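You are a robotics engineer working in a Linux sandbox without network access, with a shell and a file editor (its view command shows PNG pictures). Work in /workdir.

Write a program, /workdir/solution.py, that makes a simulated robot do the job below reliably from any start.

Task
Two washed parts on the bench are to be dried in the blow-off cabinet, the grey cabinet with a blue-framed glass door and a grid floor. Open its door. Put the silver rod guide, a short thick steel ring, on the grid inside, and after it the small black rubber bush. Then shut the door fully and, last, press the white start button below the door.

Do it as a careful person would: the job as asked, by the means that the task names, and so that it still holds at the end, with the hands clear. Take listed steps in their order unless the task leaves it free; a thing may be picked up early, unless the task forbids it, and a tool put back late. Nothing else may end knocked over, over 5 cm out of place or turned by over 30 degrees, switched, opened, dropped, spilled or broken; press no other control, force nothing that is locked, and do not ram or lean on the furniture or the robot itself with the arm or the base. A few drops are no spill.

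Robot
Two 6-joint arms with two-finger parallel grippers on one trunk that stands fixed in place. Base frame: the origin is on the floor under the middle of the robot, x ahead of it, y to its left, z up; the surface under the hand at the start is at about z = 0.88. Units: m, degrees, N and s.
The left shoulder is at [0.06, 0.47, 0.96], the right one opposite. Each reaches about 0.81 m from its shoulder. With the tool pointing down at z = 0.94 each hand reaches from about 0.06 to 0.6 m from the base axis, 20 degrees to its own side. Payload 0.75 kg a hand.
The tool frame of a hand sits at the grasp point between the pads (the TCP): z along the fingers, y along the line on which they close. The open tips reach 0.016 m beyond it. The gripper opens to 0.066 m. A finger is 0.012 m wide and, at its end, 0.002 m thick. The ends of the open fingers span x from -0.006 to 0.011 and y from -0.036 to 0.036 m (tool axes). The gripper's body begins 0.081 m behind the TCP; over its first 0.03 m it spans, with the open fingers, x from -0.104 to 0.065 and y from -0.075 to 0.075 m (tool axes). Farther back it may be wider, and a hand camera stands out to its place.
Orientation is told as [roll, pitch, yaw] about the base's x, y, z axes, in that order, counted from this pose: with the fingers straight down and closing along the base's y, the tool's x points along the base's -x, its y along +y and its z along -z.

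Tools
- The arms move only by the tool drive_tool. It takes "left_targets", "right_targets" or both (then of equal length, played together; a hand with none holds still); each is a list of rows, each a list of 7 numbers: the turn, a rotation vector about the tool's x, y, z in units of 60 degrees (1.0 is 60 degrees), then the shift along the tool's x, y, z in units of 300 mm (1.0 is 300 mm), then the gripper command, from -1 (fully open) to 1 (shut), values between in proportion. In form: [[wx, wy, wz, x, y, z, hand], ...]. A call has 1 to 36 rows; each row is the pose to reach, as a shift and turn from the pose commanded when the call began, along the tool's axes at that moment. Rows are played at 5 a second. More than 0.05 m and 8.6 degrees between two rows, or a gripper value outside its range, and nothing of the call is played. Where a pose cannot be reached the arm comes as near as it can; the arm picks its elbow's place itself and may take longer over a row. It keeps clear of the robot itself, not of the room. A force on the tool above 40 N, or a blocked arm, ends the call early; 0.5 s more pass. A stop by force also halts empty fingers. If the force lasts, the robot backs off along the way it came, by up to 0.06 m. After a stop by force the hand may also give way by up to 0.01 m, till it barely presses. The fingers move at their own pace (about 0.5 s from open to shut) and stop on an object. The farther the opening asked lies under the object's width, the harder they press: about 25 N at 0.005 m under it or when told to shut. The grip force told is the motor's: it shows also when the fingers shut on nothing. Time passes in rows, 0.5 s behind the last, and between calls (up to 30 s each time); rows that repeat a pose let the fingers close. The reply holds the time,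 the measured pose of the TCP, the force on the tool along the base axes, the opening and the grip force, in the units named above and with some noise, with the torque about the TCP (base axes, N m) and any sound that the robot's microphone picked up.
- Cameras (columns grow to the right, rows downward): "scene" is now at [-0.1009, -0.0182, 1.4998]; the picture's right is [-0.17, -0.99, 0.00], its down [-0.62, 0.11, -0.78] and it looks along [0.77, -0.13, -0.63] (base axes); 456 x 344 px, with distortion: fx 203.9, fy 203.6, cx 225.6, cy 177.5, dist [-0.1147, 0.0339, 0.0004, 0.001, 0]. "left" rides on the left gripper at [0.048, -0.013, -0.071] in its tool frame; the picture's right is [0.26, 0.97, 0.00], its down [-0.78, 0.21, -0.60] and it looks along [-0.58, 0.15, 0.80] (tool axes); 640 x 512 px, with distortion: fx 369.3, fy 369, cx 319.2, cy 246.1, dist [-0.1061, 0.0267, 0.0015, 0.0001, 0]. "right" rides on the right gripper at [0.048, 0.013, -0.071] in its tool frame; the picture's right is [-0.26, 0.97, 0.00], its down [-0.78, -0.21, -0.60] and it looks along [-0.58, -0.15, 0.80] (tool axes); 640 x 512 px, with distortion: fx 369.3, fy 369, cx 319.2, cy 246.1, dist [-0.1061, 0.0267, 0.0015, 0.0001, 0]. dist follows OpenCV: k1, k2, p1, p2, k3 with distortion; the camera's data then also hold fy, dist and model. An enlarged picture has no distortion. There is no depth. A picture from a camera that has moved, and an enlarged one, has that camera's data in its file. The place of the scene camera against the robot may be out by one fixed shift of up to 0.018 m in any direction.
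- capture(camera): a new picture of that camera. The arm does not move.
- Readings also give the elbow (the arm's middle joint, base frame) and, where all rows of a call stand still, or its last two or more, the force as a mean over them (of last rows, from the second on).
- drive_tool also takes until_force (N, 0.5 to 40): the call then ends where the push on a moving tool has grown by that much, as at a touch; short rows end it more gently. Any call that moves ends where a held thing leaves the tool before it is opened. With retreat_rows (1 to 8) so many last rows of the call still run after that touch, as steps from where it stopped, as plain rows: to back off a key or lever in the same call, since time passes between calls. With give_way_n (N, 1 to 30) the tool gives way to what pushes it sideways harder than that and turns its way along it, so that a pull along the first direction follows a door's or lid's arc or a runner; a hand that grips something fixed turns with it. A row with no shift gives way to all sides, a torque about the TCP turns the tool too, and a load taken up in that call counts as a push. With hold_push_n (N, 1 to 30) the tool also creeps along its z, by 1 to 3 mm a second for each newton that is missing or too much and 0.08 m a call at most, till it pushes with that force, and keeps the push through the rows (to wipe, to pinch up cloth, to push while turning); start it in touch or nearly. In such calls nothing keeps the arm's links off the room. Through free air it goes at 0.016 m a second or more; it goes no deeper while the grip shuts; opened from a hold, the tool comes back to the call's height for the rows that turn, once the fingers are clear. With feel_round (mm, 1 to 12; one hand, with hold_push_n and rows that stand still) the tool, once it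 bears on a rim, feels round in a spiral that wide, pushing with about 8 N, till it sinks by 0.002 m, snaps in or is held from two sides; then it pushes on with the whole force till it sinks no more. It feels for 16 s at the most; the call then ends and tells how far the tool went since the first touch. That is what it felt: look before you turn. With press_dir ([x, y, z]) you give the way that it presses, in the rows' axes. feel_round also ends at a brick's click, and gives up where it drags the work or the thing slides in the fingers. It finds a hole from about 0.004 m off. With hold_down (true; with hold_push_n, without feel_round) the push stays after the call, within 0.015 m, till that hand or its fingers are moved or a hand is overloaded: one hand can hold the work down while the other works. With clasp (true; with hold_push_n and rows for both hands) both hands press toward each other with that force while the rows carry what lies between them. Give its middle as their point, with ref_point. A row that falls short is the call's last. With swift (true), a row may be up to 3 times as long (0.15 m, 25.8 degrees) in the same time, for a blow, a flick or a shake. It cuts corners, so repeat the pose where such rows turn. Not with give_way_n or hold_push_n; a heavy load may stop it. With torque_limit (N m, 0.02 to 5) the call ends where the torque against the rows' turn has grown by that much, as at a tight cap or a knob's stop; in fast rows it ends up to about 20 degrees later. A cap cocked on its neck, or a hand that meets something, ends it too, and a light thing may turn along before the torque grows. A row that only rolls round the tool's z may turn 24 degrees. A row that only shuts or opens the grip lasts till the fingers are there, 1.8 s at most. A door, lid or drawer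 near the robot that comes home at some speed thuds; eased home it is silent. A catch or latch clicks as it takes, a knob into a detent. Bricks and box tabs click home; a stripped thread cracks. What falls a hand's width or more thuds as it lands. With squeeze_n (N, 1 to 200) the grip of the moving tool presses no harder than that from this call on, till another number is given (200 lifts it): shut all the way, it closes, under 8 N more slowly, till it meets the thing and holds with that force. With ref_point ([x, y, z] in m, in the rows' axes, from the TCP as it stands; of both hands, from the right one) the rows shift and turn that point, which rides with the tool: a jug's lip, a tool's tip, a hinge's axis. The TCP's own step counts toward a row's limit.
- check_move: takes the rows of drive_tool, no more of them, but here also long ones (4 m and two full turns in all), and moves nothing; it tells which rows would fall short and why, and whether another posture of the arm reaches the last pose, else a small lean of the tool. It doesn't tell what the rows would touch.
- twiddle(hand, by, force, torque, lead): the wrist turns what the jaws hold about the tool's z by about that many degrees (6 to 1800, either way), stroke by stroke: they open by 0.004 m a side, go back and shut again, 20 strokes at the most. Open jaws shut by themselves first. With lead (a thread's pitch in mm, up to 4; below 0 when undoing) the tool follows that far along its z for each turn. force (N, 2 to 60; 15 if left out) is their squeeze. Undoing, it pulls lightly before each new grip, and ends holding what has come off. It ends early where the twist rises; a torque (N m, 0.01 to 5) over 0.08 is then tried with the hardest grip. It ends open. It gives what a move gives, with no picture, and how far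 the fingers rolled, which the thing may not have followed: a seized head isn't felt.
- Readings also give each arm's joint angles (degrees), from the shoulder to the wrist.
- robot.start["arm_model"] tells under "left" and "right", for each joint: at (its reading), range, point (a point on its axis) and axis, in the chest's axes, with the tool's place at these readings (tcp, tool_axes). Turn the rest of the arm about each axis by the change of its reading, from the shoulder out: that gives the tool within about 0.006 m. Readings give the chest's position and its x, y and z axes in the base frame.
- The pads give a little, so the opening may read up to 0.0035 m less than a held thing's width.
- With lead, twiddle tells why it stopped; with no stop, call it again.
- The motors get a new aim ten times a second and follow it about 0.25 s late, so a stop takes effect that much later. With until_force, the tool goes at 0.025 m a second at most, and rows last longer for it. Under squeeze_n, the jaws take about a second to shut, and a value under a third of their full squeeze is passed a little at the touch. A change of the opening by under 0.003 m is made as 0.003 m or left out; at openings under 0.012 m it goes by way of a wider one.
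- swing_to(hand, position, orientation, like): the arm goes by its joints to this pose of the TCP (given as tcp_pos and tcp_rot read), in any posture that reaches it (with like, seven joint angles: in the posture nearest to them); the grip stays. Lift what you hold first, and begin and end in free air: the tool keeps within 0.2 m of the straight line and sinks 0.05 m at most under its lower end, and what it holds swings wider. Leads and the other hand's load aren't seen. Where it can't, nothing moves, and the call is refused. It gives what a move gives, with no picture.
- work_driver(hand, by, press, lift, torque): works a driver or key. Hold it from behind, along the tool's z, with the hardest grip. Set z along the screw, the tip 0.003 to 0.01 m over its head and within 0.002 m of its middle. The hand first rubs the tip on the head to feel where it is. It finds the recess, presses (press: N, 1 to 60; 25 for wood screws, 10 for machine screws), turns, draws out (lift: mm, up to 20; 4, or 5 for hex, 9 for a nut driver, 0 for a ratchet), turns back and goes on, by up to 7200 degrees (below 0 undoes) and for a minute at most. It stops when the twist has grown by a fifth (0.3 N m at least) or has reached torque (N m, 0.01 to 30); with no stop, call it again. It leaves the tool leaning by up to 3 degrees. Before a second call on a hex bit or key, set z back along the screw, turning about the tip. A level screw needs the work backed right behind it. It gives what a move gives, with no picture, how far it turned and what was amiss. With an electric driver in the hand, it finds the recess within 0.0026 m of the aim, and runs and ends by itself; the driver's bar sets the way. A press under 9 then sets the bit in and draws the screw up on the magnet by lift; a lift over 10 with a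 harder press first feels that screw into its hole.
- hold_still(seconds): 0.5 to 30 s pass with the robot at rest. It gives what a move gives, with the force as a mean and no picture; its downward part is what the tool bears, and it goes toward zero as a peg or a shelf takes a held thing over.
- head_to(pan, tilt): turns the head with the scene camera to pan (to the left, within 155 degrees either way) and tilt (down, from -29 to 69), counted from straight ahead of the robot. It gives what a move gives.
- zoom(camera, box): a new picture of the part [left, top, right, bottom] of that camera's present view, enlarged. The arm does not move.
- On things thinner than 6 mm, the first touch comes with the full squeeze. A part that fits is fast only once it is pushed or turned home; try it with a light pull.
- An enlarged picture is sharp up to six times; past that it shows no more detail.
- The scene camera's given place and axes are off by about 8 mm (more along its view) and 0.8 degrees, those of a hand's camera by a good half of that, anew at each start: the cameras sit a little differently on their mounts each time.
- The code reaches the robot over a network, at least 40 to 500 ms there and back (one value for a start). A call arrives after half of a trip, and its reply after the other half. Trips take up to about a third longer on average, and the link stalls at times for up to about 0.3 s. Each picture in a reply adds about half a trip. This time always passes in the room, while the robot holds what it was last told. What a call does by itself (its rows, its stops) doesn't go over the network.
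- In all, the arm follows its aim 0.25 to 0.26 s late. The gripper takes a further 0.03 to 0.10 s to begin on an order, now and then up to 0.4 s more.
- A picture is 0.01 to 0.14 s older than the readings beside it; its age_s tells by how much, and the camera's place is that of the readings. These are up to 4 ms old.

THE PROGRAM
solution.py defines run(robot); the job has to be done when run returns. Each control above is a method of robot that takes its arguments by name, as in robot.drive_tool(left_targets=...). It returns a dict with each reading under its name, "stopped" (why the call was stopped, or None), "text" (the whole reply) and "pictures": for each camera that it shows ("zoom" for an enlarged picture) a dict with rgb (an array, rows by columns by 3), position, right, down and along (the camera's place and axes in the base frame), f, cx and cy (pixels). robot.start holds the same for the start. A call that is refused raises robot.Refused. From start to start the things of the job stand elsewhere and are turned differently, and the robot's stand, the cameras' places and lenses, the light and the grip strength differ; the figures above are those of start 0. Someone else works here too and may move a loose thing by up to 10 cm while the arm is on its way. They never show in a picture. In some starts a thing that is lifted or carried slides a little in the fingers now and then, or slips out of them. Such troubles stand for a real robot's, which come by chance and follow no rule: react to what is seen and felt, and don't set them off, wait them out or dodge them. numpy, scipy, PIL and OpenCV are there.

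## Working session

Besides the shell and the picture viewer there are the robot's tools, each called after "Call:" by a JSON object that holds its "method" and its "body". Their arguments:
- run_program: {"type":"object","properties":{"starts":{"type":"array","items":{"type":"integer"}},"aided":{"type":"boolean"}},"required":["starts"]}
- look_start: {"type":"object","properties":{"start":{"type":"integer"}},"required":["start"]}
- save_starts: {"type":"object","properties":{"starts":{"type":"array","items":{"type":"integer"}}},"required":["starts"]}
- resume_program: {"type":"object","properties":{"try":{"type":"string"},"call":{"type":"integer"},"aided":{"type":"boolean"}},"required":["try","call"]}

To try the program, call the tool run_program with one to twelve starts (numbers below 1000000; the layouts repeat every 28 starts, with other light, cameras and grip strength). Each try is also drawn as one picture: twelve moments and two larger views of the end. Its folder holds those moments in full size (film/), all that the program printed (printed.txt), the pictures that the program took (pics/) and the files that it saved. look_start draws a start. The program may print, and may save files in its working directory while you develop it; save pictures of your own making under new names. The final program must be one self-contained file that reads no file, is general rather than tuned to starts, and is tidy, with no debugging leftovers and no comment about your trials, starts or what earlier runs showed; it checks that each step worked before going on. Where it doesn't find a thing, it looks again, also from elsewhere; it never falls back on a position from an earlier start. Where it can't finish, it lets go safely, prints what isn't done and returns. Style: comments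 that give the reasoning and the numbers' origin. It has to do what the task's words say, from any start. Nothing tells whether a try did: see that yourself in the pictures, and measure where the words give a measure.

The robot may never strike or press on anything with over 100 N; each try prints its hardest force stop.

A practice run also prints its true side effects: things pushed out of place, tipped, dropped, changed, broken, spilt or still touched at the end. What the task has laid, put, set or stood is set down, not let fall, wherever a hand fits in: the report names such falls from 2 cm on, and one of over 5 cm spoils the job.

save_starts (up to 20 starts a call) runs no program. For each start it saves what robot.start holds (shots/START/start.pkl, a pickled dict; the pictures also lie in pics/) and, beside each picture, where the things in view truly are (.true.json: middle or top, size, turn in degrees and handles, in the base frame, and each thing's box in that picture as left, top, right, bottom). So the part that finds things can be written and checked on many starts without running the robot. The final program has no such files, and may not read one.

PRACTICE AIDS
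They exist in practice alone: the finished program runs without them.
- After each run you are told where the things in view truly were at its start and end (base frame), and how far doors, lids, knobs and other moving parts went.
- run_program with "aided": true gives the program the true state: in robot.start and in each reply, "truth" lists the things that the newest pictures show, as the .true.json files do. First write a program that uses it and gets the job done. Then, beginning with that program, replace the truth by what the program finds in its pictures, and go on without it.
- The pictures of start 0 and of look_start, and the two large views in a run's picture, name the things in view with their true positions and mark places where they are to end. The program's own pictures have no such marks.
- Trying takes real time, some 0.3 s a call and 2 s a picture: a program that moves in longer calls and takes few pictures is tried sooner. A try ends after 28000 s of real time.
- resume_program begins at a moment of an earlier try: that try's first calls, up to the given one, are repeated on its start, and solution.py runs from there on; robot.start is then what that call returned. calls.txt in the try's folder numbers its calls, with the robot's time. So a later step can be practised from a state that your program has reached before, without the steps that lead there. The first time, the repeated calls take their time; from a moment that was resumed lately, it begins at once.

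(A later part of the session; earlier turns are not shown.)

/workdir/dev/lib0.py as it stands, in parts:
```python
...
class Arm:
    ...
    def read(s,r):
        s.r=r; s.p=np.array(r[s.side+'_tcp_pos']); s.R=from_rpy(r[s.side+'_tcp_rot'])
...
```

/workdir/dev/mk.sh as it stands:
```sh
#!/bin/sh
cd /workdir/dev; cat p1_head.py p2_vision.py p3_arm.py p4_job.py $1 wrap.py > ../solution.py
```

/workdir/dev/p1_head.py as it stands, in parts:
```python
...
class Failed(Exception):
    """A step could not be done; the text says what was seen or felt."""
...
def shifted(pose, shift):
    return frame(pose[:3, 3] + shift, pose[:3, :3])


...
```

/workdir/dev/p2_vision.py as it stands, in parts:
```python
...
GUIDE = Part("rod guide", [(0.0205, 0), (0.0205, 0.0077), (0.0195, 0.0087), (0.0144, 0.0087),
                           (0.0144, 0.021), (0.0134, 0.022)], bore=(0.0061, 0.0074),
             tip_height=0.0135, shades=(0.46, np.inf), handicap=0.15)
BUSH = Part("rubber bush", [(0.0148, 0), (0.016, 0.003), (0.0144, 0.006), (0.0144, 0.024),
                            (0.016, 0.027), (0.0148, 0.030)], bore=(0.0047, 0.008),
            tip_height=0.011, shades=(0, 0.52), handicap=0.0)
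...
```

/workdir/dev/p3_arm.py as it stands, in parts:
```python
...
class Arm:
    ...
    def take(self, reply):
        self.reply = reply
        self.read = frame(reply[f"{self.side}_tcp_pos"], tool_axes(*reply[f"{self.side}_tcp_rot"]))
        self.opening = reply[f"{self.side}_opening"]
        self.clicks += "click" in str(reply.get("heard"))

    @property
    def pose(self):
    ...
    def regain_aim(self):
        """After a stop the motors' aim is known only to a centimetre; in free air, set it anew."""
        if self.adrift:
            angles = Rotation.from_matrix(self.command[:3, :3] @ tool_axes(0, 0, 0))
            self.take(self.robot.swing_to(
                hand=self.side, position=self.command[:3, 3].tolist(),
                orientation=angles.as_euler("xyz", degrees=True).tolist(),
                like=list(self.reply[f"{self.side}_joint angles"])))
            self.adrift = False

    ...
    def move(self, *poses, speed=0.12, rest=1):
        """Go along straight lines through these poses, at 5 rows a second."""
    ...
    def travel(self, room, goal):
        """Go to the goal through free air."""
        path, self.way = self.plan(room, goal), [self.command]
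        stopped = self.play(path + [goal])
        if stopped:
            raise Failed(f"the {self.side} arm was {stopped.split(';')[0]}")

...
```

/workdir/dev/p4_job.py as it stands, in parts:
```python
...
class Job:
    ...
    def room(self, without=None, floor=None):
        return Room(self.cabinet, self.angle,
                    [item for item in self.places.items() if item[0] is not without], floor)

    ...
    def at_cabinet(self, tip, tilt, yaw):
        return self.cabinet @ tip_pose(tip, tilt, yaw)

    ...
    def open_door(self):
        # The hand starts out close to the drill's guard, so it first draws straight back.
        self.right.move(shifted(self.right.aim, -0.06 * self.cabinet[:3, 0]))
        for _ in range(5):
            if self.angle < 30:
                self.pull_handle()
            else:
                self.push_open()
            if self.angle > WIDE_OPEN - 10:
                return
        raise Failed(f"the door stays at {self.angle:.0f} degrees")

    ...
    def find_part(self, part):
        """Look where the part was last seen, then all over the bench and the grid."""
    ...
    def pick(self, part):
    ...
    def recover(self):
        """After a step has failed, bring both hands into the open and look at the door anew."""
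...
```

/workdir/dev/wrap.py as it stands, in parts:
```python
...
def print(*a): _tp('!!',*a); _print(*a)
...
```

View /workdir/runs/012_start28/film.png

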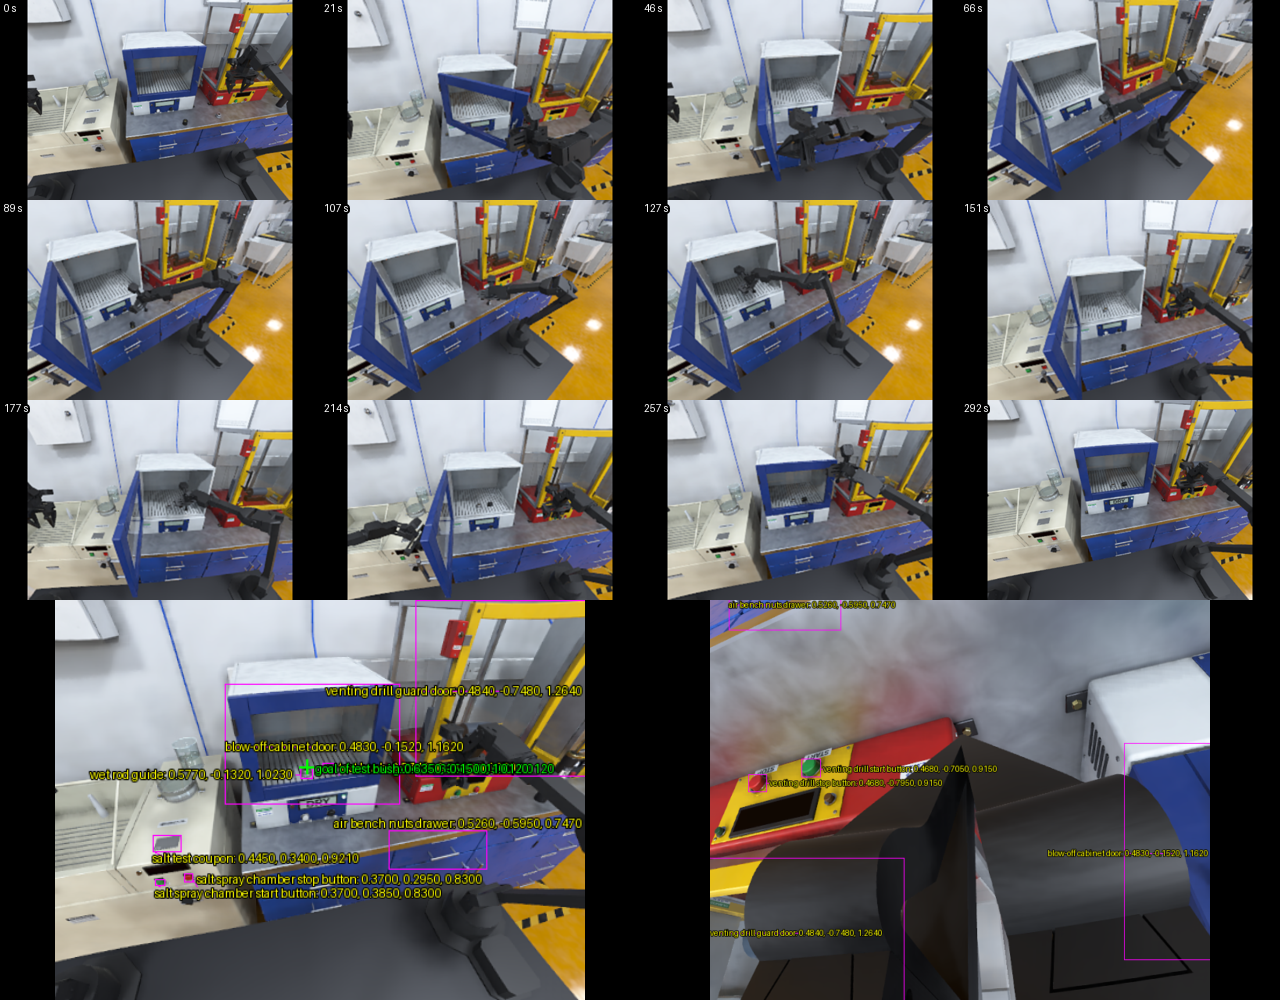

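```bash
cd /workdir/runs && sed -n 43,90p 012_start30/trace.txt | cut -c1-200
```

```text
   > search_part rod guide rel [-0.0623 -0.6245  0.891 ] up 1.00 off [-11.3   2.5   0. ] tilt 0 score 0.62
#52 105.1 travel<pick r10 p[ 0.36  -0.438  0.982] lag [ 1  0 15] 0.3 F[0 1 7] o66.0 g0 J[ 22 -28 141 -39  40  68]  
   > track_part rod guide rel [-0.052  -0.6298  0.8974] up 1.00 off [-1.  -2.8  6.4] tilt 0 score 0.71
#54 107.6 move<settle<pick r5 p[ 0.393 -0.453  0.954] lag [-2  0 10] 0.6 F[-12  -1   0] o54.0 g0 J[ 15 -18 140 -43  30  68]  
#55 108.7 move<settle<pick r2 p[ 0.398 -0.452  0.948] lag [ 2  1 16] 0.4 F[0 0 6] o54.0 g0 J[ 15 -17 140 -46  28  72]  
#56 109.7 move<settle<pick r2 p[ 0.395 -0.453  0.944] lag [ 2  1 13] 0.1 F[3 2 4] o54.0 g0 J[ 15 -17 141 -47  28  72]  
   > track_part rod guide rel [-0.0595 -0.6241  0.886 ] up 1.00 off [-8.5  2.9 -5. ] tilt 0 score 0.72
#58 112.0 move<settle<pick r4 p[ 0.416 -0.459  0.922] lag [-3  2 10] 0.5 F[-10  -1   2] o54.0 g0 J[ 12 -10 140 -53  23  78]  
#59 113.1 move<settle<pick r2 p[ 0.421 -0.46   0.914] lag [ 0  2 13] 0.3 F[-3  1  4] o54.0 g0 J[ 11  -8 140 -58  21  83]  
#60 114.2 move<settle<pick r2 p[ 0.421 -0.46   0.913] lag [ 3  3 13] 0.4 F[2 3 5] o54.0 g0 J[ 11  -8 140 -59  21  84]  
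#61 115.3 move<settle<pick r2 p[ 0.418 -0.461  0.911] lag [ 2  2 11] 0.3 F[5 3 0] o54.0 g0 J[ 11  -8 140 -59  21  84]  
   > track_part rod guide rel [-0.0637 -0.6232  0.8892] up 1.00 off [-12.7   3.8  -1.8] tilt 0 score 0.70
#63 117.2 move<settle<pick r2 p[ 0.414 -0.46   0.911] lag [-3  0  1] 1.7 F[ 2 -1 -9] o54.0 g0 J[ 12  -8 140 -54  22  79]  
#64 118.2 move<settle<pick r2 p[ 0.417 -0.459  0.914] lag [-3  0  4] 1.3 F[-2 -2 -4] o54.0 g0 J[ 12  -8 139 -54  22  79]  
#65 119.3 move<settle<pick r2 p[ 0.419 -0.459  0.915] lag [-1  1  9] 0.6 F[-4 -1  1] o54.0 g0 J[ 12  -8 139 -56  22  81]  
#66 120.4 move<settle<pick r2 p[ 0.42  -0.459  0.916] lag [ 3  1 15] 0.3 F[1 2 6] o54.0 g0 J[ 12  -8 140 -58  22  83]  
#67 122.3 grip<pick r3 p[ 0.421 -0.459  0.915] lag [ 3  1 14] 0.4 F[-1 -3  3] o27.6 g33 J[ 12  -8 140 -59  21  84]  
#68 124.6 move<pick r8 p[ 0.404 -0.455  0.971] lag [-1  0  1] 1.7 F[  4  -1 -10] o27.6 g32 J[ 14 -18 135 -37  34  60]  
#69 128.4 travel<place r15 p[ 0.401 -0.113  1.059] lag [-1 -3  8] 0.8 F[ -7 -12  -6] o27.6 g33 J[ 53   3  97 -25  44  40]  
   > fit_camera [  8.  -31.5  -5.3] [-2.3  1.5  0.6] angle 94.1 n 75/95
#71 132.7 move<place r14 p[ 0.548 -0.055  1.083] lag [-2  1  4] 0.9 F[-19 -16 -11] o27.6 g33 J[41 32 49 -3 56  5]  
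#72 134.3 move<lower<place r5 p[ 0.55  -0.053  1.051] lag [ 0  3 -2] 1.5 F[9 8 4] o27.6 g33 J[41 32 55 -3 51  5]  
#73 135.6 move<lower<place r3 p[ 0.552 -0.052  1.05 ] lag [1 4 1] 0.9 F[15 14 12] o27.6 g33 J[41 32 55 -3 50  5]  
#74 136.9 move<lower<place r3 p[ 0.551 -0.052  1.05 ] lag [1 4 5] 0.4 F[19 16 11] o27.6 g32 J[41 32 56 -3 49  5]  
#75 138.0 move<lower<place r2 p[ 0.55  -0.053  1.05 ] lag [0 4 3] 0.5 F[-4 -2 -1] o27.6 g33 J[41 32 56 -3 49  5]  
#76 139.3 grip<let_go<place r3 p[ 0.55  -0.053  1.049] lag [0 3 2] 0.9 F[7 7 4] o45.6 g0 J[41 32 56 -3 50  5]  
#77 140.6 move<let_go<place r3 p[ 0.549 -0.055  1.088] lag [-2  1  6] 0.7 F[-20 -16 -10] o45.6 g0 J[41 32 48 -3 57  5]  
#78 143.3 move<place r10 p[ 0.417 -0.05   1.106] lag [ 5  5 -9] 2.2 F[13 16  5] o45.6 g0 J[ 54  12  75 -14  53  21]  
#79 147.7 travel<park<find_part r18 p[ 0.31  -0.437  1.11 ] lag [4 2 9] 0.6 F[9 4 6] o45.6 g0 J[  8 -33 113  -1  79   9]  
   > search_part rod guide rel [ 0.0775 -0.2155  1.023 ] up 1.00 off [-3.5 -0.5  0. ] tilt 0 score 0.59
   > search_part rubber bush rel [-0.055  -0.2765  0.895 ] up 1.00 off [-8.   0.5  0. ] tilt 0 score 0.63
#84 157.9 travel<pick r23 p[ 0.354 -0.138  0.966] lag [ 2  0 13] 0.6 F[1 0 5] o65.8 g0 J[ 62   0 127 -84  30 108]  
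   > track_part rubber bush rel [-0.0563 -0.2743  0.8868] up 1.00 off [-9.3  2.7 -8.2] tilt 0 score 0.57
#86 160.3 move<settle<pick r5 p[ 0.378 -0.123  0.93 ] lag [-3 -1  9] 0.9 F[-7 -9  3] o53.8 g0 J[ 59   9 124 -94  28 117]  
#87 161.4 move<settle<pick r2 p[ 0.381 -0.122  0.922] lag [-2 -2 11] 0.7 F[-7 -8  3] o53.8 g0 J[ 58  10 124 -97  27 120]  
   > track_part rubber bush rel [-0.0529 -0.2784  0.8947] up 1.00 off [-5.9 -1.4 -0.3] tilt 0 score 0.59
#89 163.6 move<settle<pick r4 p[ 0.406 -0.114  0.908] lag [-1 -1  9] 0.6 F[-8 -8  4] o53.8 g0 J[  56   15  120 -102   26  123]  
#90 164.7 move<settle<pick r2 p[ 0.407 -0.112  0.9  ] lag [-2 -1 10] 0.7 F[-7 -8  5] o53.8 g0 J[  56   17  119 -104   26  126]  
   > track_part rubber bush rel [-0.0557 -0.2783  0.8971] up 1.00 off [-8.7 -1.3  2.1] tilt 0 score 0.52
#92 166.4 move<settle<pick r2 p[ 0.407 -0.115  0.898] lag [ 0  0 -4] 1.7 F[ 5 10 -8] o53.8 g0 J[  56   17  119 -102   26  123]  
#93 167.5 move<settle<pick r2 p[ 0.407 -0.116  0.899] lag [-1 -2 -6] 2.2 F[ 2  5 -8] o53.8 g0 J[  55   16  119 -100   25  121]  
#94 168.6 move<settle<pick r2 p[ 0.407 -0.115  0.901] lag [-1 -3 -7] 2.3 F[ 1  2 -8] o53.8 g0 J[ 55  16 119 -99  25 120]  
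#95 170.6 grip<pick r3 p[ 0.407 -0.115  0.901] lag [-1 -3 -7] 2.4 F[-1  2 -3] o28.6 g33 J[ 55  16 119 -98  25 119]  
#96 172.6 move<pick r6 p[ 0.395 -0.122  0.954] lag [ 2 -1 -5] 1.7 F[10 10 -6] o28.6 g32 J[ 56   7 119 -81  26 101]  
#97 174.6 travel<place r6 p[ 0.385 -0.11   1.036] lag [ 2  0 -9] 2.7 F[ 2  0 -9] o28.6 g32 J[ 59   1 109 -54  35  71]  
   > fit_camera [ 12.5 -34.9  -6.3] [-2.1 -0.1  0.1] angle 94.1 n 77/82
#99 178.5 move<place r13 p[ 0.54  -0.117  1.082] lag [-2  0  6] 0.8 F[-13 -12  -4] o28.6 g32 J[ 44  19  75 -36  43  49]  
#100 180.2 move<lower<place r5 p[ 0.541 -0.116  1.061] lag [-1  0 12] 0.2 F[1 2 7] o28.6 g32 J[ 44  19  79 -39  39  54]  
```

```bash
cd /workdir/runs && sed -n 34,41p 012_start30/trace.txt | cut -c1-420; grep -h "{'" 0*/trace.txt | grep -v "swing_to\|heard\|^!!" | cut -c1-330 | head -20
```

```text
#39 75.8 grip<pick r3 p[ 0.371 -0.11   0.91 ] lag [ 0 -2  0] 0.4 F[-4 -3  4] o27.6 g33 J[ 56  11 118 -55  20  75]  
#40 77.8 move<pick r7 p[ 0.359 -0.12   0.951] lag [  2  -3 -17] 2.3 F[  1   1 -11] o27.6 g33 J[ 57   4 116 -39  28  58]  
#41 80.1 travel r8 p[ 0.384 -0.12   0.952] lag [ -1   1 -14] 2.0 F[ 8 11 -4] o27.6 g33 J[ 48   4 122 -23   4  26]  
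#42 85.4 move r23 p[ 0.385 -0.12   0.953] lag [ 0  1 13] 0.5 F[-3  1  3] o27.6 g33 J[ 48   4 123 -35   2 -77]  {'right hand out of reach, approached as far as the arm can': "row 22 (row 22: the arm can't take that pose from this posture; short by 0.01 m and 0.0 degrees)"}
#43 86.9 grip r3 p[ 0.385 -0.12   0.953] lag [ 0  1 12] 0.4 F[-4 -1  3] o60.5 g0 J[ 48   4 123 -36   2 -76]  
#44 92.6 move r24 p[ 0.385 -0.12   0.991] lag [ 0  0 -5] 2.3 F[ 5  5 -7] o60.5 g0 J[ 48   0 118  -6  12   8]  
#45 96.5 travel<park r16 p[ 0.314 -0.437  1.106] lag [4 1 7] 0.9 F[8 4 1] o60.5 g0 J[  7 -32 113   0  80   6]  
   > search_part none score 0.00
#14 23.9 grip<pull_handle r3 p[ 0.204 -0.119  1.186] lag [-5 -9  3] 2.3 F[-2  1  1] o36.5 g0 J[ 95  -7  95 -62  87  89]  {'right hand out of reach, approached as far as the arm can': "row 1 (row 1: the arm can't take that pose from this posture; short by 0.0 m and 3.0 degrees)"}
#44 86.3 move r23 p[ 0.384 -0.091  0.95 ] lag [ 1  0 10] 0.3 F[-1  3  4] o27.6 g33 J[ 50   8 118 -46   3 -66]  {'right hand out of reach, approached as far as the arm can': "row 22 (row 22: the arm can't take that pose from this posture; short by 0.006 m and 0.0 degrees)"}
#60 121.3 move r23 p[ 0.395 -0.261  0.967] lag [ 1  0 28] 0.2 F[-2  4  5] o27.6 g33 J[ 33 -12 138 -38   3 -74]  {'right hand out of reach, approached as far as the arm can': "row 21 (row 21: the arm can't take that pose from this posture; short by 0.005 m and 0.0 degrees)"}
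#42 92.0 move r23 p[ 0.347 -0.143  0.951] lag [1 1 9] 0.6 F[0 2 7] o27.7 g32 J[  49   -3  131  -16    2 -101]  {'right hand out of reach, approached as far as the arm can': "row 22 (row 22: the arm can't take that pose from this posture; short by 0.005 m and 0.0 degrees)"}
#42 85.4 move r23 p[ 0.385 -0.12   0.953] lag [ 0  1 13] 0.5 F[-3  1  3] o27.6 g33 J[ 48   4 123 -35   2 -77]  {'right hand out of reach, approached as far as the arm can': "row 22 (row 22: the arm can't take that pose from this posture; short by 0.01 m and 0.0 degrees)"}
#41 91.2 move r23 p[ 0.346 -0.172  0.959] lag [ 1  1 18] 0.5 F[3 2 8] o27.4 g32 J[  46   -8  135    9    1 -126]  {'right hand out of reach, approached as far as the arm can': "row 22 (row 22: the arm can't take that pose from this posture; short by 0.013 m and 0.0 degrees)"}
```

```bash
cd /workdir/dev && python3 - <<'EOF'
s=open('p3_arm.py').read()
s=s.replace('''        self.clicks += "click" in str(reply.get("heard"))
''','''        self.clicks += "click" in str(reply.get("heard"))
        self.adrift |= "out of reach" in reply["text"]
''')
s=s.replace('''        """After a stop the motors' aim is known only to a centimetre; in free air, set it anew."""''',
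'''        """Set the motors' aim anew, in free air: a stop or a short row shifts it a centimetre."""''')
open('p3_arm.py','w').write(s)
s=open('p4_job.py').read()
s=s.replace('''        # The hand starts out close to the drill's guard, so it first draws straight back.
        self.right.move(shifted(self.right.aim, -0.06 * self.cabinet[:3, 0]))
        for _ in range(5):
''','''        if len(self.right.way) == 1:
            # The hand starts out close to the drill's guard, so it first draws straight back.
            self.right.move(shifted(self.right.aim, -0.06 * self.cabinet[:3, 0]))
        for _ in range(5):
''')
open('p4_job.py','w').write(s)
EOF
python3 - <<'EOF'
import pickle
s=pickle.load(open('/workdir/shots/0/start.pkl','rb')); print([k for k in s]); print(repr(s['text'])[:1500])
EOF
cat > e7.py <<'EOF'
exec_src=None
_n={}
def _inject(cls,name,when,cond=lambda s,*a:True):
    f=getattr(cls,name)
    def g(s,*a,**k):
        key=(name,when)
        caller=_sys._getframe(1).f_code.co_name
        r=f(s,*a,**k)
        if caller==when and key not in _n and cond(s,*a):
            _n[key]=1; raise Failed(f'injected after {name} in {when}')
        return r
    setattr(cls,name,g)
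def run(robot):
    _n.clear()
    job = Job(robot)
    _inject(Arm,'move','pull_handle',lambda s,*a:s.wanted_opening==0)
    _inject(Arm,'move','push_open')
    _inject(Arm,'move','swing_back')
    _inject(Arm,'settle','press_start',lambda s,*a:s.wanted_opening==0)
    def first():
        job.find_part(BUSH); job.find_part(GUIDE); job.pick(GUIDE)
        job.right.travel(job.room(GUIDE), job.at_cabinet([-0.075, -0.27, 1.035], job.tilt, 25))
        steps.pop(0); raise Failed('injected while holding')
    steps = [("find the cabinet", job.find_cabinet), ("open the door", job.open_door), ('x',first),
             ("put the guide and the bush on the grid", job.load_cabinet),
             ("shut the door", job.shut_door), ("press START", job.start_cycle)]
    setbacks = 0
    while steps and setbacks < 8:
        name, step = steps[0]
        try:
            step()
            steps.pop(0)
        except (Failed, robot.Refused) as trouble:
            print(f"Could not {name}: {trouble}.")
            setbacks += 1
            try:
                job.recover()
            except (Failed, robot.Refused) as trouble:
                print(f"Could not get clear: {trouble}.")
    print('left',[n for n,_ in steps])
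EOF
./mk.sh e7.py
```

```text
['stopped', 'text', 'time_s', 'left_tcp_pos', 'left_tcp_rot', 'left_wrist_force', 'left_moment', 'left_opening', 'left_gripper_force', 'left_joint angles', 'left_elbow', 'right_tcp_pos', 'right_tcp_rot', 'right_wrist_force', 'right_moment', 'right_opening', 'right_gripper_force', 'right_joint angles', 'right_elbow', 'chest position', 'chest axes', 'head pan, tilt', 'pictures', 'arm_model']
'time_s: 0.0\nleft_tcp_pos: [0.3006, 0.4705, 1.1586]\nleft_tcp_rot: [0.0, 0.3, -0.1]\nleft_wrist_force: [0.2, -0.8, 0.6]\nleft_moment: [-0.06, 0.07, -0.02]\nleft_opening: 0.066\nleft_gripper_force: 0.0\nleft_joint angles: [-0.1, -19.3, 0.0, 90.7, 0.0, 108.9, -0.2]\nleft_elbow: [0.0169, 0.47, 1.2632]\nright_tcp_pos: [0.3005, -0.4697, 1.1584]\nright_tcp_rot: [0.0, 0.3, 0.1]\nright_wrist_force: [0.0, 0.4, -0.2]\nright_moment: [0.01, 0.01, -0.03]\nright_opening: 0.066\nright_gripper_force: 0.0\nright_joint angles: [0.0, -19.3, 0.0, 90.8, 0.0, 108.9, -0.1]\nright_elbow: [0.0171, -0.4701, 1.2631]\nchest position: [0.0, 0.0001, 0.9599]\nchest axes: [[1.0, 0.0, 0.0], [0.0, 1.0, 0.0], [0.0, 0.0, 1.0]]\nhead pan, tilt: [-9.8, 39.1]'
```

Call:
{"method": "run_program", "body": {"starts": [28,3], "aided": true}}

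```text
start 28: the program ran to its end; ended at 328 s after 184 calls; force stops 0; side effects: none; picture: runs/013_start28/film.png
truly, at the start (base frame, m): blow-off cabinet door middle [0.483, -0.152, 1.162], turned to 0.0 degrees (shut 0.0, open 110.0); wet rod guide middle [0.377, -0.511, 0.891], turned -43.0 degrees; blow-off cabinet grid top [0.635, -0.15, 1.012], turned -90.0 degrees; test bush middle [0.355, -0.26, 0.895], turned 140.0 degrees; blow-off cabinet start button middle [0.468, -0.105, 0.915], slid to -0.0 (shut 0.0, open 0.004); salt test coupon middle [0.445, 0.34, 0.921], turned -90.0 degrees; salt spray chamber start button middle [0.37, 0.385, 0.83], slid to -0.0 (shut 0.0, open 0.004); venting drill guard door middle [0.484, -0.748, 1.264], turned to 0.0 degrees (shut 0.0, open 110.0); salt spray chamber stop button middle [0.37, 0.295, 0.83], slid to -0.0 (shut 0.0, open 0.004); blow-off cabinet stop button middle [0.468, -0.195, 0.915], slid to -0.0 (shut 0.0, open 0.004)
truly, at the end (base frame, m): blow-off cabinet door middle [0.483, -0.152, 1.162], turned to -0.0 degrees (shut 0.0, open 110.0); wet rod guide middle [0.578, -0.13, 1.023], turned 31.0 degrees; blow-off cabinet grid top [0.635, -0.15, 1.012], turned -90.0 degrees; test bush middle [0.575, -0.209, 1.027], turned 138.0 degrees; blow-off cabinet start button middle [0.468, -0.105, 0.915], slid to -0.0 (shut 0.0, open 0.004); salt test coupon middle [0.445, 0.34, 0.921], turned -90.0 degrees; venting drill start button middle [0.468, -0.705, 0.915], slid to -0.0 (shut 0.0, open 0.004); salt spray chamber start button middle [0.37, 0.385, 0.83], slid to -0.0 (shut 0.0, open 0.004); venting drill guard door middle [0.484, -0.748, 1.264], turned to 0.0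 degrees (shut 0.0, open 110.0); blow-off cabinet stop button middle [0.468, -0.195, 0.915], slid to -0.0 (shut 0.0, open 0.004); salt spray chamber stop button middle [0.37, 0.295, 0.83], slid to -0.0 (shut 0.0, open 0.004); venting drill stop button middle [0.468, -0.795, 0.915], slid to -0.0 (shut 0.0, open 0.004); air bench nuts drawer middle [0.526, -0.595, 0.747], slid to 0.0 (shut 0.0, open 0.352)
truly, parts that move: blow-off cabinet door turns from 0 (shut) to 110 (open) degrees: 0 at the start, 0 to 92.5 on the way, -0 at the end; blow-off cabinet start button slides from 0 (shut) to 4 (open) mm: -0 at the start, -0 to 4 on the way, -0 at the end; salt spray chamber start button slides from 0 (shut) to 4 (open) mm: -0 at the start, -0 to -0 on the way, -0 at the end; venting drill guard door turns from 0 (shut) to 110 (open) degrees: 0 at the start, 0 to 0 on the way, 0 at the end; salt spray chamber stop button slides from 0 (shut) to 4 (open) mm: -0 at the start, -0 to -0 on the way, -0 at the end; blow-off cabinet stop button slides from 0 (shut) to 4 (open) mm: -0 at the start, -0 to -0 on the way, -0 at the end; air bench hex keys drawer slides from 0 (shut) to 352 (open) mm: 0 at the start, 0 to 0 on the way, 0 at the end; air bench nuts drawer slides from 0 (shut) to 352 (open) mm: 0 at the start, 0 to 0 on the way, 0 at the end
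Could not x: the rod guide is not where it was.
Could not x: injected while holding.
Could not shut the door: injected after move in swing_back.
Could not press START: injected after settle in press_start.
left []

start 3: the program ran to its end; ended at 361 s after 165 calls; force stops 0; side effects: none; picture: runs/013_start3/film.png
truly, at the start (base frame, m): blow-off cabinet door middle [0.433, -0.002, 1.162], turned to 0.0 degrees (shut 0.0, open 110.0); wet rod guide middle [0.362, -0.399, 0.891], turned 89.0 degrees; blow-off cabinet grid top [0.585, 0.0, 1.012], turned -90.0 degrees; test bush middle [0.318, -0.263, 0.895], turned -119.0 degrees; blow-off cabinet start button middle [0.418, 0.045, 0.915], slid to -0.0 (shut 0.0, open 0.004); venting drill guard door middle [0.434, -0.598, 1.264], turned to 0.0 degrees (shut 0.0, open 110.0); salt test coupon middle [0.395, 0.49, 0.921], turned -90.0 degrees; venting drill start button middle [0.418, -0.555, 0.915], slid to -0.0 (shut 0.0, open 0.004); venting drill stop button middle [0.418, -0.645, 0.915], slid to -0.0 (shut 0.0, open 0.004); salt spray chamber stop button middle [0.32, 0.445, 0.83], slid to -0.0 (shut 0.0, open 0.004); salt spray chamber start button middle [0.32, 0.535, 0.83], slid to -0.0 (shut 0.0, open 0.004); venting drill drill middle [0.595, -0.622, 1.08], turned to -0.0 degrees (shut 0.0, open 360.0); venting drill drill slide middle [0.595, -0.704, 1.077], slid to 0.0 (shut 0.0, open 0.036); air bench nuts drawer middle [0.476, -0.445, 0.747], slid to 0.0 (shut 0.0, open 0.352); salt spray chamber test time dial middle [0.311, 0.49, 0.71], turned to 0.0 degrees (shut 0.0, open 120.0)
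truly, at the end (base frame, m): blow-off cabinet door middle [0.433, -0.002, 1.162], turned to -0.0 degrees (shut 0.0, open 110.0); wet rod guide middle [0.501, 0.009, 1.023], turned 134.0 degrees; blow-off cabinet grid top [0.585, 0.0, 1.012], turned -90.0 degrees; test bush middle [0.504, -0.06, 1.027], turned -92.0 degrees; blow-off cabinet start button middle [0.418, 0.045, 0.915], slid to -0.0 (shut 0.0, open 0.004); salt test coupon middle [0.395, 0.49, 0.921], turned -90.0 degrees; venting drill start button middle [0.418, -0.555, 0.915], slid to -0.0 (shut 0.0, open 0.004); venting drill guard door middle [0.434, -0.598, 1.264], turned to 0.0 degrees (shut 0.0, open 110.0); venting drill stop button middle [0.418, -0.645, 0.915], slid to -0.0 (shut 0.0, open 0.004); salt spray chamber stop button middle [0.32, 0.445, 0.83], slid to -0.0 (shut 0.0, open 0.004); salt spray chamber start button middle [0.32, 0.535, 0.83], slid to -0.0 (shut 0.0, open 0.004); venting drill drill middle [0.595, -0.622, 1.08], turned to -0.0 degrees (shut 0.0, open 360.0); air bench nuts drawer middle [0.476, -0.445, 0.747], slid to 0.0 (shut 0.0, open 0.352); venting drill drill slide middle [0.595, -0.704, 1.077], slid to 0.0 (shut 0.0, open 0.036); salt spray chamber test time dial middle [0.311, 0.49, 0.71], turned to 0.0 degrees (shut 0.0, open 120.0)
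truly, parts that move: blow-off cabinet door turns from 0 (shut) to 110 (open) degrees: 0 at the start, 0 to 94.5 on the way, -0 at the end; blow-off cabinet start button slides from 0 (shut) to 4 (open) mm: -0 at the start, -0 to 2.4 on the way, -0 at the end; venting drill guard door turns from 0 (shut) to 110 (open) degrees: 0 at the start, 0 to 0 on the way, 0 at the end; venting drill start button slides from 0 (shut) to 4 (open) mm: -0 at the start, -0 to -0 on the way, -0 at the end; venting drill stop button slides from 0 (shut) to 4 (open) mm: -0 at the start, -0 to -0 on the way, -0 at the end; salt spray chamber stop button slides from 0 (shut) to 4 (open) mm: -0 at the start, -0 to -0 on the way, -0 at the end; salt spray chamber start button slides from 0 (shut) to 4 (open) mm: -0 at the start, -0 to -0 on the way, -0 at the end; venting drill drill turns from 0 (shut) to 360 (open) degrees: -0 at the start, -0 to -0 on the way, -0 at the end
Could not x: injected while holding.
Trying again: the rod guide is not where it was.
Could not shut the door: injected after move in swing_back.
Could not press START: injected after settle in press_start.
left []
```

```bash
cd /workdir/runs && tail -32 013_start3/trace.txt | cut -c1-210; grep -h "click" 01[0-3]*/trace.txt | grep press_start | cut -c1-200
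```

```text
#134 301.0 travel<press_start r28 p[0.31  0.057 0.961] lag [ 0 -5 -9] 1.3 F[ -3 -21   0] o65.8 g0 J[ 80  36  72 -60  65  95]  
   > fit_camera [ -2.5 -24.   -3.9] [-1.7  1.7 -3.9] angle 0.0 n 107/140
#136 303.9 move<g<g<g r6 p[0.347 0.056 0.928] lag [-1 -1 -4] 0.7 F[0 5 6] o65.8 g0 J[ 76  38  76 -66  57 100]  
#137 305.1 move<g<g<g r2 p[0.348 0.055 0.927] lag [-1 -2 -9] 1.0 F[ -3 -11   1] o65.8 g0 J[ 76  38  76 -66  57 100]  
#138 306.3 move<g<g<g r2 p[0.348 0.056 0.928] lag [ -2  -3 -13] 1.4 F[ -4 -18  -1] o65.8 g0 J[ 76  38  75 -65  57  99]  
#139 307.5 move<g<g<g r2 p[0.348 0.056 0.93 ] lag [ -2  -3 -14] 1.5 F[ -4 -18   0] o65.8 g0 J[ 76  38  75 -65  57  98]  
   > fit_camera [ -0.6 -25.6  -4.4] [-1.4  0.7 -3.8] angle 0.0 n 72/113
#141 310.2 grip<press_start r3 p[0.348 0.056 0.93 ] lag [ -2  -3 -13] 1.4 F[ -2 -10   1] o0.0 g22 J[ 76  38  75 -65  57  98]  
#142 311.8 move<g<g<g r4 p[0.374 0.054 0.918] lag [-2 -4 -9] 0.9 F[ -8 -20   2] o0.0 g22 J[ 73  40  73 -65  54  98]  
#143 313.0 move<g<g<g r2 p[0.376 0.059 0.927] lag [ -2  -2 -10] 0.7 F[ -7 -22   1] o0.0 g22 J[ 73  41  71 -64  55  95]  
!! Could not press START: injected after settle in press_start.
#144 317.2 move<g<g<g r17 p[0.333 0.054 0.914] lag [  0  -5 -34] 3.3 F[ 1  3 -8] o0.0 g22 J[ 78  40  75 -64  59  99]  
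   > fit_door 0.05 share 0.90 true -0.0
#147 325.7 travel<park<recover r29 p[ 0.255 -0.443  1.097] lag [ 2  1 -3] 0.8 F[10  3  6] o0.0 g22 J[  8 -44 121   0  83   4]  
#148 332.6 travel<press_start r28 p[0.31  0.054 0.958] lag [ -1  -5 -10] 1.3 F[ -3 -20   1] o65.8 g0 J[ 80  35  76 -62  62  97]  
   > fit_camera [ -2.  -24.   -3.8] [-1.6  1.4 -3.9] angle 0.0 n 110/141
#150 335.6 move<g<g<g r6 p[0.346 0.054 0.927] lag [-2 -2 -5] 0.8 F[-1 -4  4] o65.8 g0 J[ 76  38  76 -65  57 100]  
#151 336.7 move<g<g<g r2 p[0.347 0.055 0.927] lag [-2 -4 -9] 1.0 F[ -5 -20   1] o65.8 g0 J[ 76  38  76 -65  57 100]  
#152 338.1 move<g<g<g r2 p[0.348 0.058 0.932] lag [ -2  -3 -10] 1.0 F[ -5 -21   0] o65.8 g0 J[ 76  38  74 -64  57  98]  
   > fit_camera [ -0.7 -25.5  -4.6] [-1.4  0.7 -3.8] angle 0.0 n 79/115
#154 340.7 grip<press_start r3 p[0.348 0.058 0.932] lag [-2 -3 -9] 0.9 F[-3 -9  2] o0.0 g22 J[ 76  39  74 -64  57  98]  
#155 342.3 move<g<g<g r4 p[0.375 0.054 0.919] lag [-2 -4 -9] 1.1 F[ -7 -20   2] o0.0 g22 J[ 73  40  73 -64  54  97]  
#156 343.5 move<g<g<g r2 p[0.375 0.058 0.926] lag [ -2  -3 -11] 1.1 F[ -6 -20   1] o0.0 g22 J[ 73  40  72 -63  55  95]  
#157 344.7 move<g<g<g r2 p[0.376 0.058 0.926] lag [ -3  -3 -13] 1.3 F[ -6 -19   0] o0.0 g22 J[ 73  40  71 -63  55  95]  
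#158 346.2 move<g<g<g r3 p[0.383 0.057 0.929] lag [-2 -4 -9] 1.1 F[ -8 -20   1] o0.0 g22 J[ 72  41  71 -63  55  94]  
#159 347.3 move<g<g<g r2 p[0.385 0.056 0.928] lag [ -3  -4 -10] 1.1 F[ -9 -21   1] o0.0 g22 J[ 72  41  70 -63  55  94]  
#160 348.5 move<g<g<g r2 p[0.386 0.058 0.928] lag [ -4  -2 -10] 1.2 F[ -7 -17   1] o0.0 g22 J[ 72  41  70 -62  55  93]  
#161 349.7 move<g<g<g r2 p[0.388 0.058 0.928] lag [ -6  -2 -10] 1.2 F[-11 -22   2] o0.0 g22 J[ 72  41  70 -62  54  93]  
#162 351.5 move<g<g<g r5 p[0.337 0.056 0.946] lag [  1  -3 -31] 3.0 F[ 3 10 -6] o0.0 g22 J[ 77  37  73 -61  60  93]  {'heard': 'click'}
#163 359.3 travel<park<press_start r33 p[ 0.256 -0.443  1.099] lag [ 2  2 -2] 0.8 F[9 3 8] o0.0 g22 J[  8 -43 120   0  83   4]  
   > started True
!! left []
#117 226.0 move<press_start r2 p[0.448 0.002 0.929] lag [-5 -2 -5] 0.8 F[-13 -20   2] o0.0 g22 J[ 64  37  78 -68  49  95]  {'heard': 'click'}
#149 251.7 move<press_start r2 p[ 0.453 -0.006  0.927] lag [-6 -1 -9] 1.1 F[-13 -16   2] o0.0 g26 J[ 62  36  78 -64  48  95]  {'heard': 'click'}
#134 250.1 move<press_start r2 p[ 0.45  -0.003  0.929] lag [-4 -1 -7] 1.2 F[-13 -17   3] o0.0 g26 J[ 63  37  77 -64  49  92]  {'heard': 'click'}
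#121 211.0 move<press_start r2 p[0.439 0.005 0.927] lag [-4  0 -3] 1.0 F[-12 -16   3] o0.0 g24 J[ 64  36  79 -66  47  96]  {'heard': 'click'}
#117 217.8 move<press_start r2 p[0.388 0.061 0.926] lag [-6  0 -6] 0.8 F[-11 -23   3] o0.0 g20 J[ 72  42  70 -64  54  94]  {'heard': 'click'}
#121 235.9 move<press_start r2 p[0.387 0.066 0.933] lag [-4  0 -6] 0.8 F[ -9 -17   2] o0.0 g22 J[ 72  42  68 -64  55  91]  {'heard': 'click'}
#174 282.8 move<press_start r2 p[ 0.46  -0.117  0.925] lag [-4 -2 -2] 0.6 F[-15 -14   4] o0.0 g24 J[ 55  22 104 -76  40 104]  {'heard': 'click'}
#151 282.1 move<press_start r2 p[0.44  0.004 0.927] lag [-5  0  7] 1.0 F[-11 -17   2] o0.0 g26 J[ 64  36  80 -65  46  96]  {'heard': 'click'}
```

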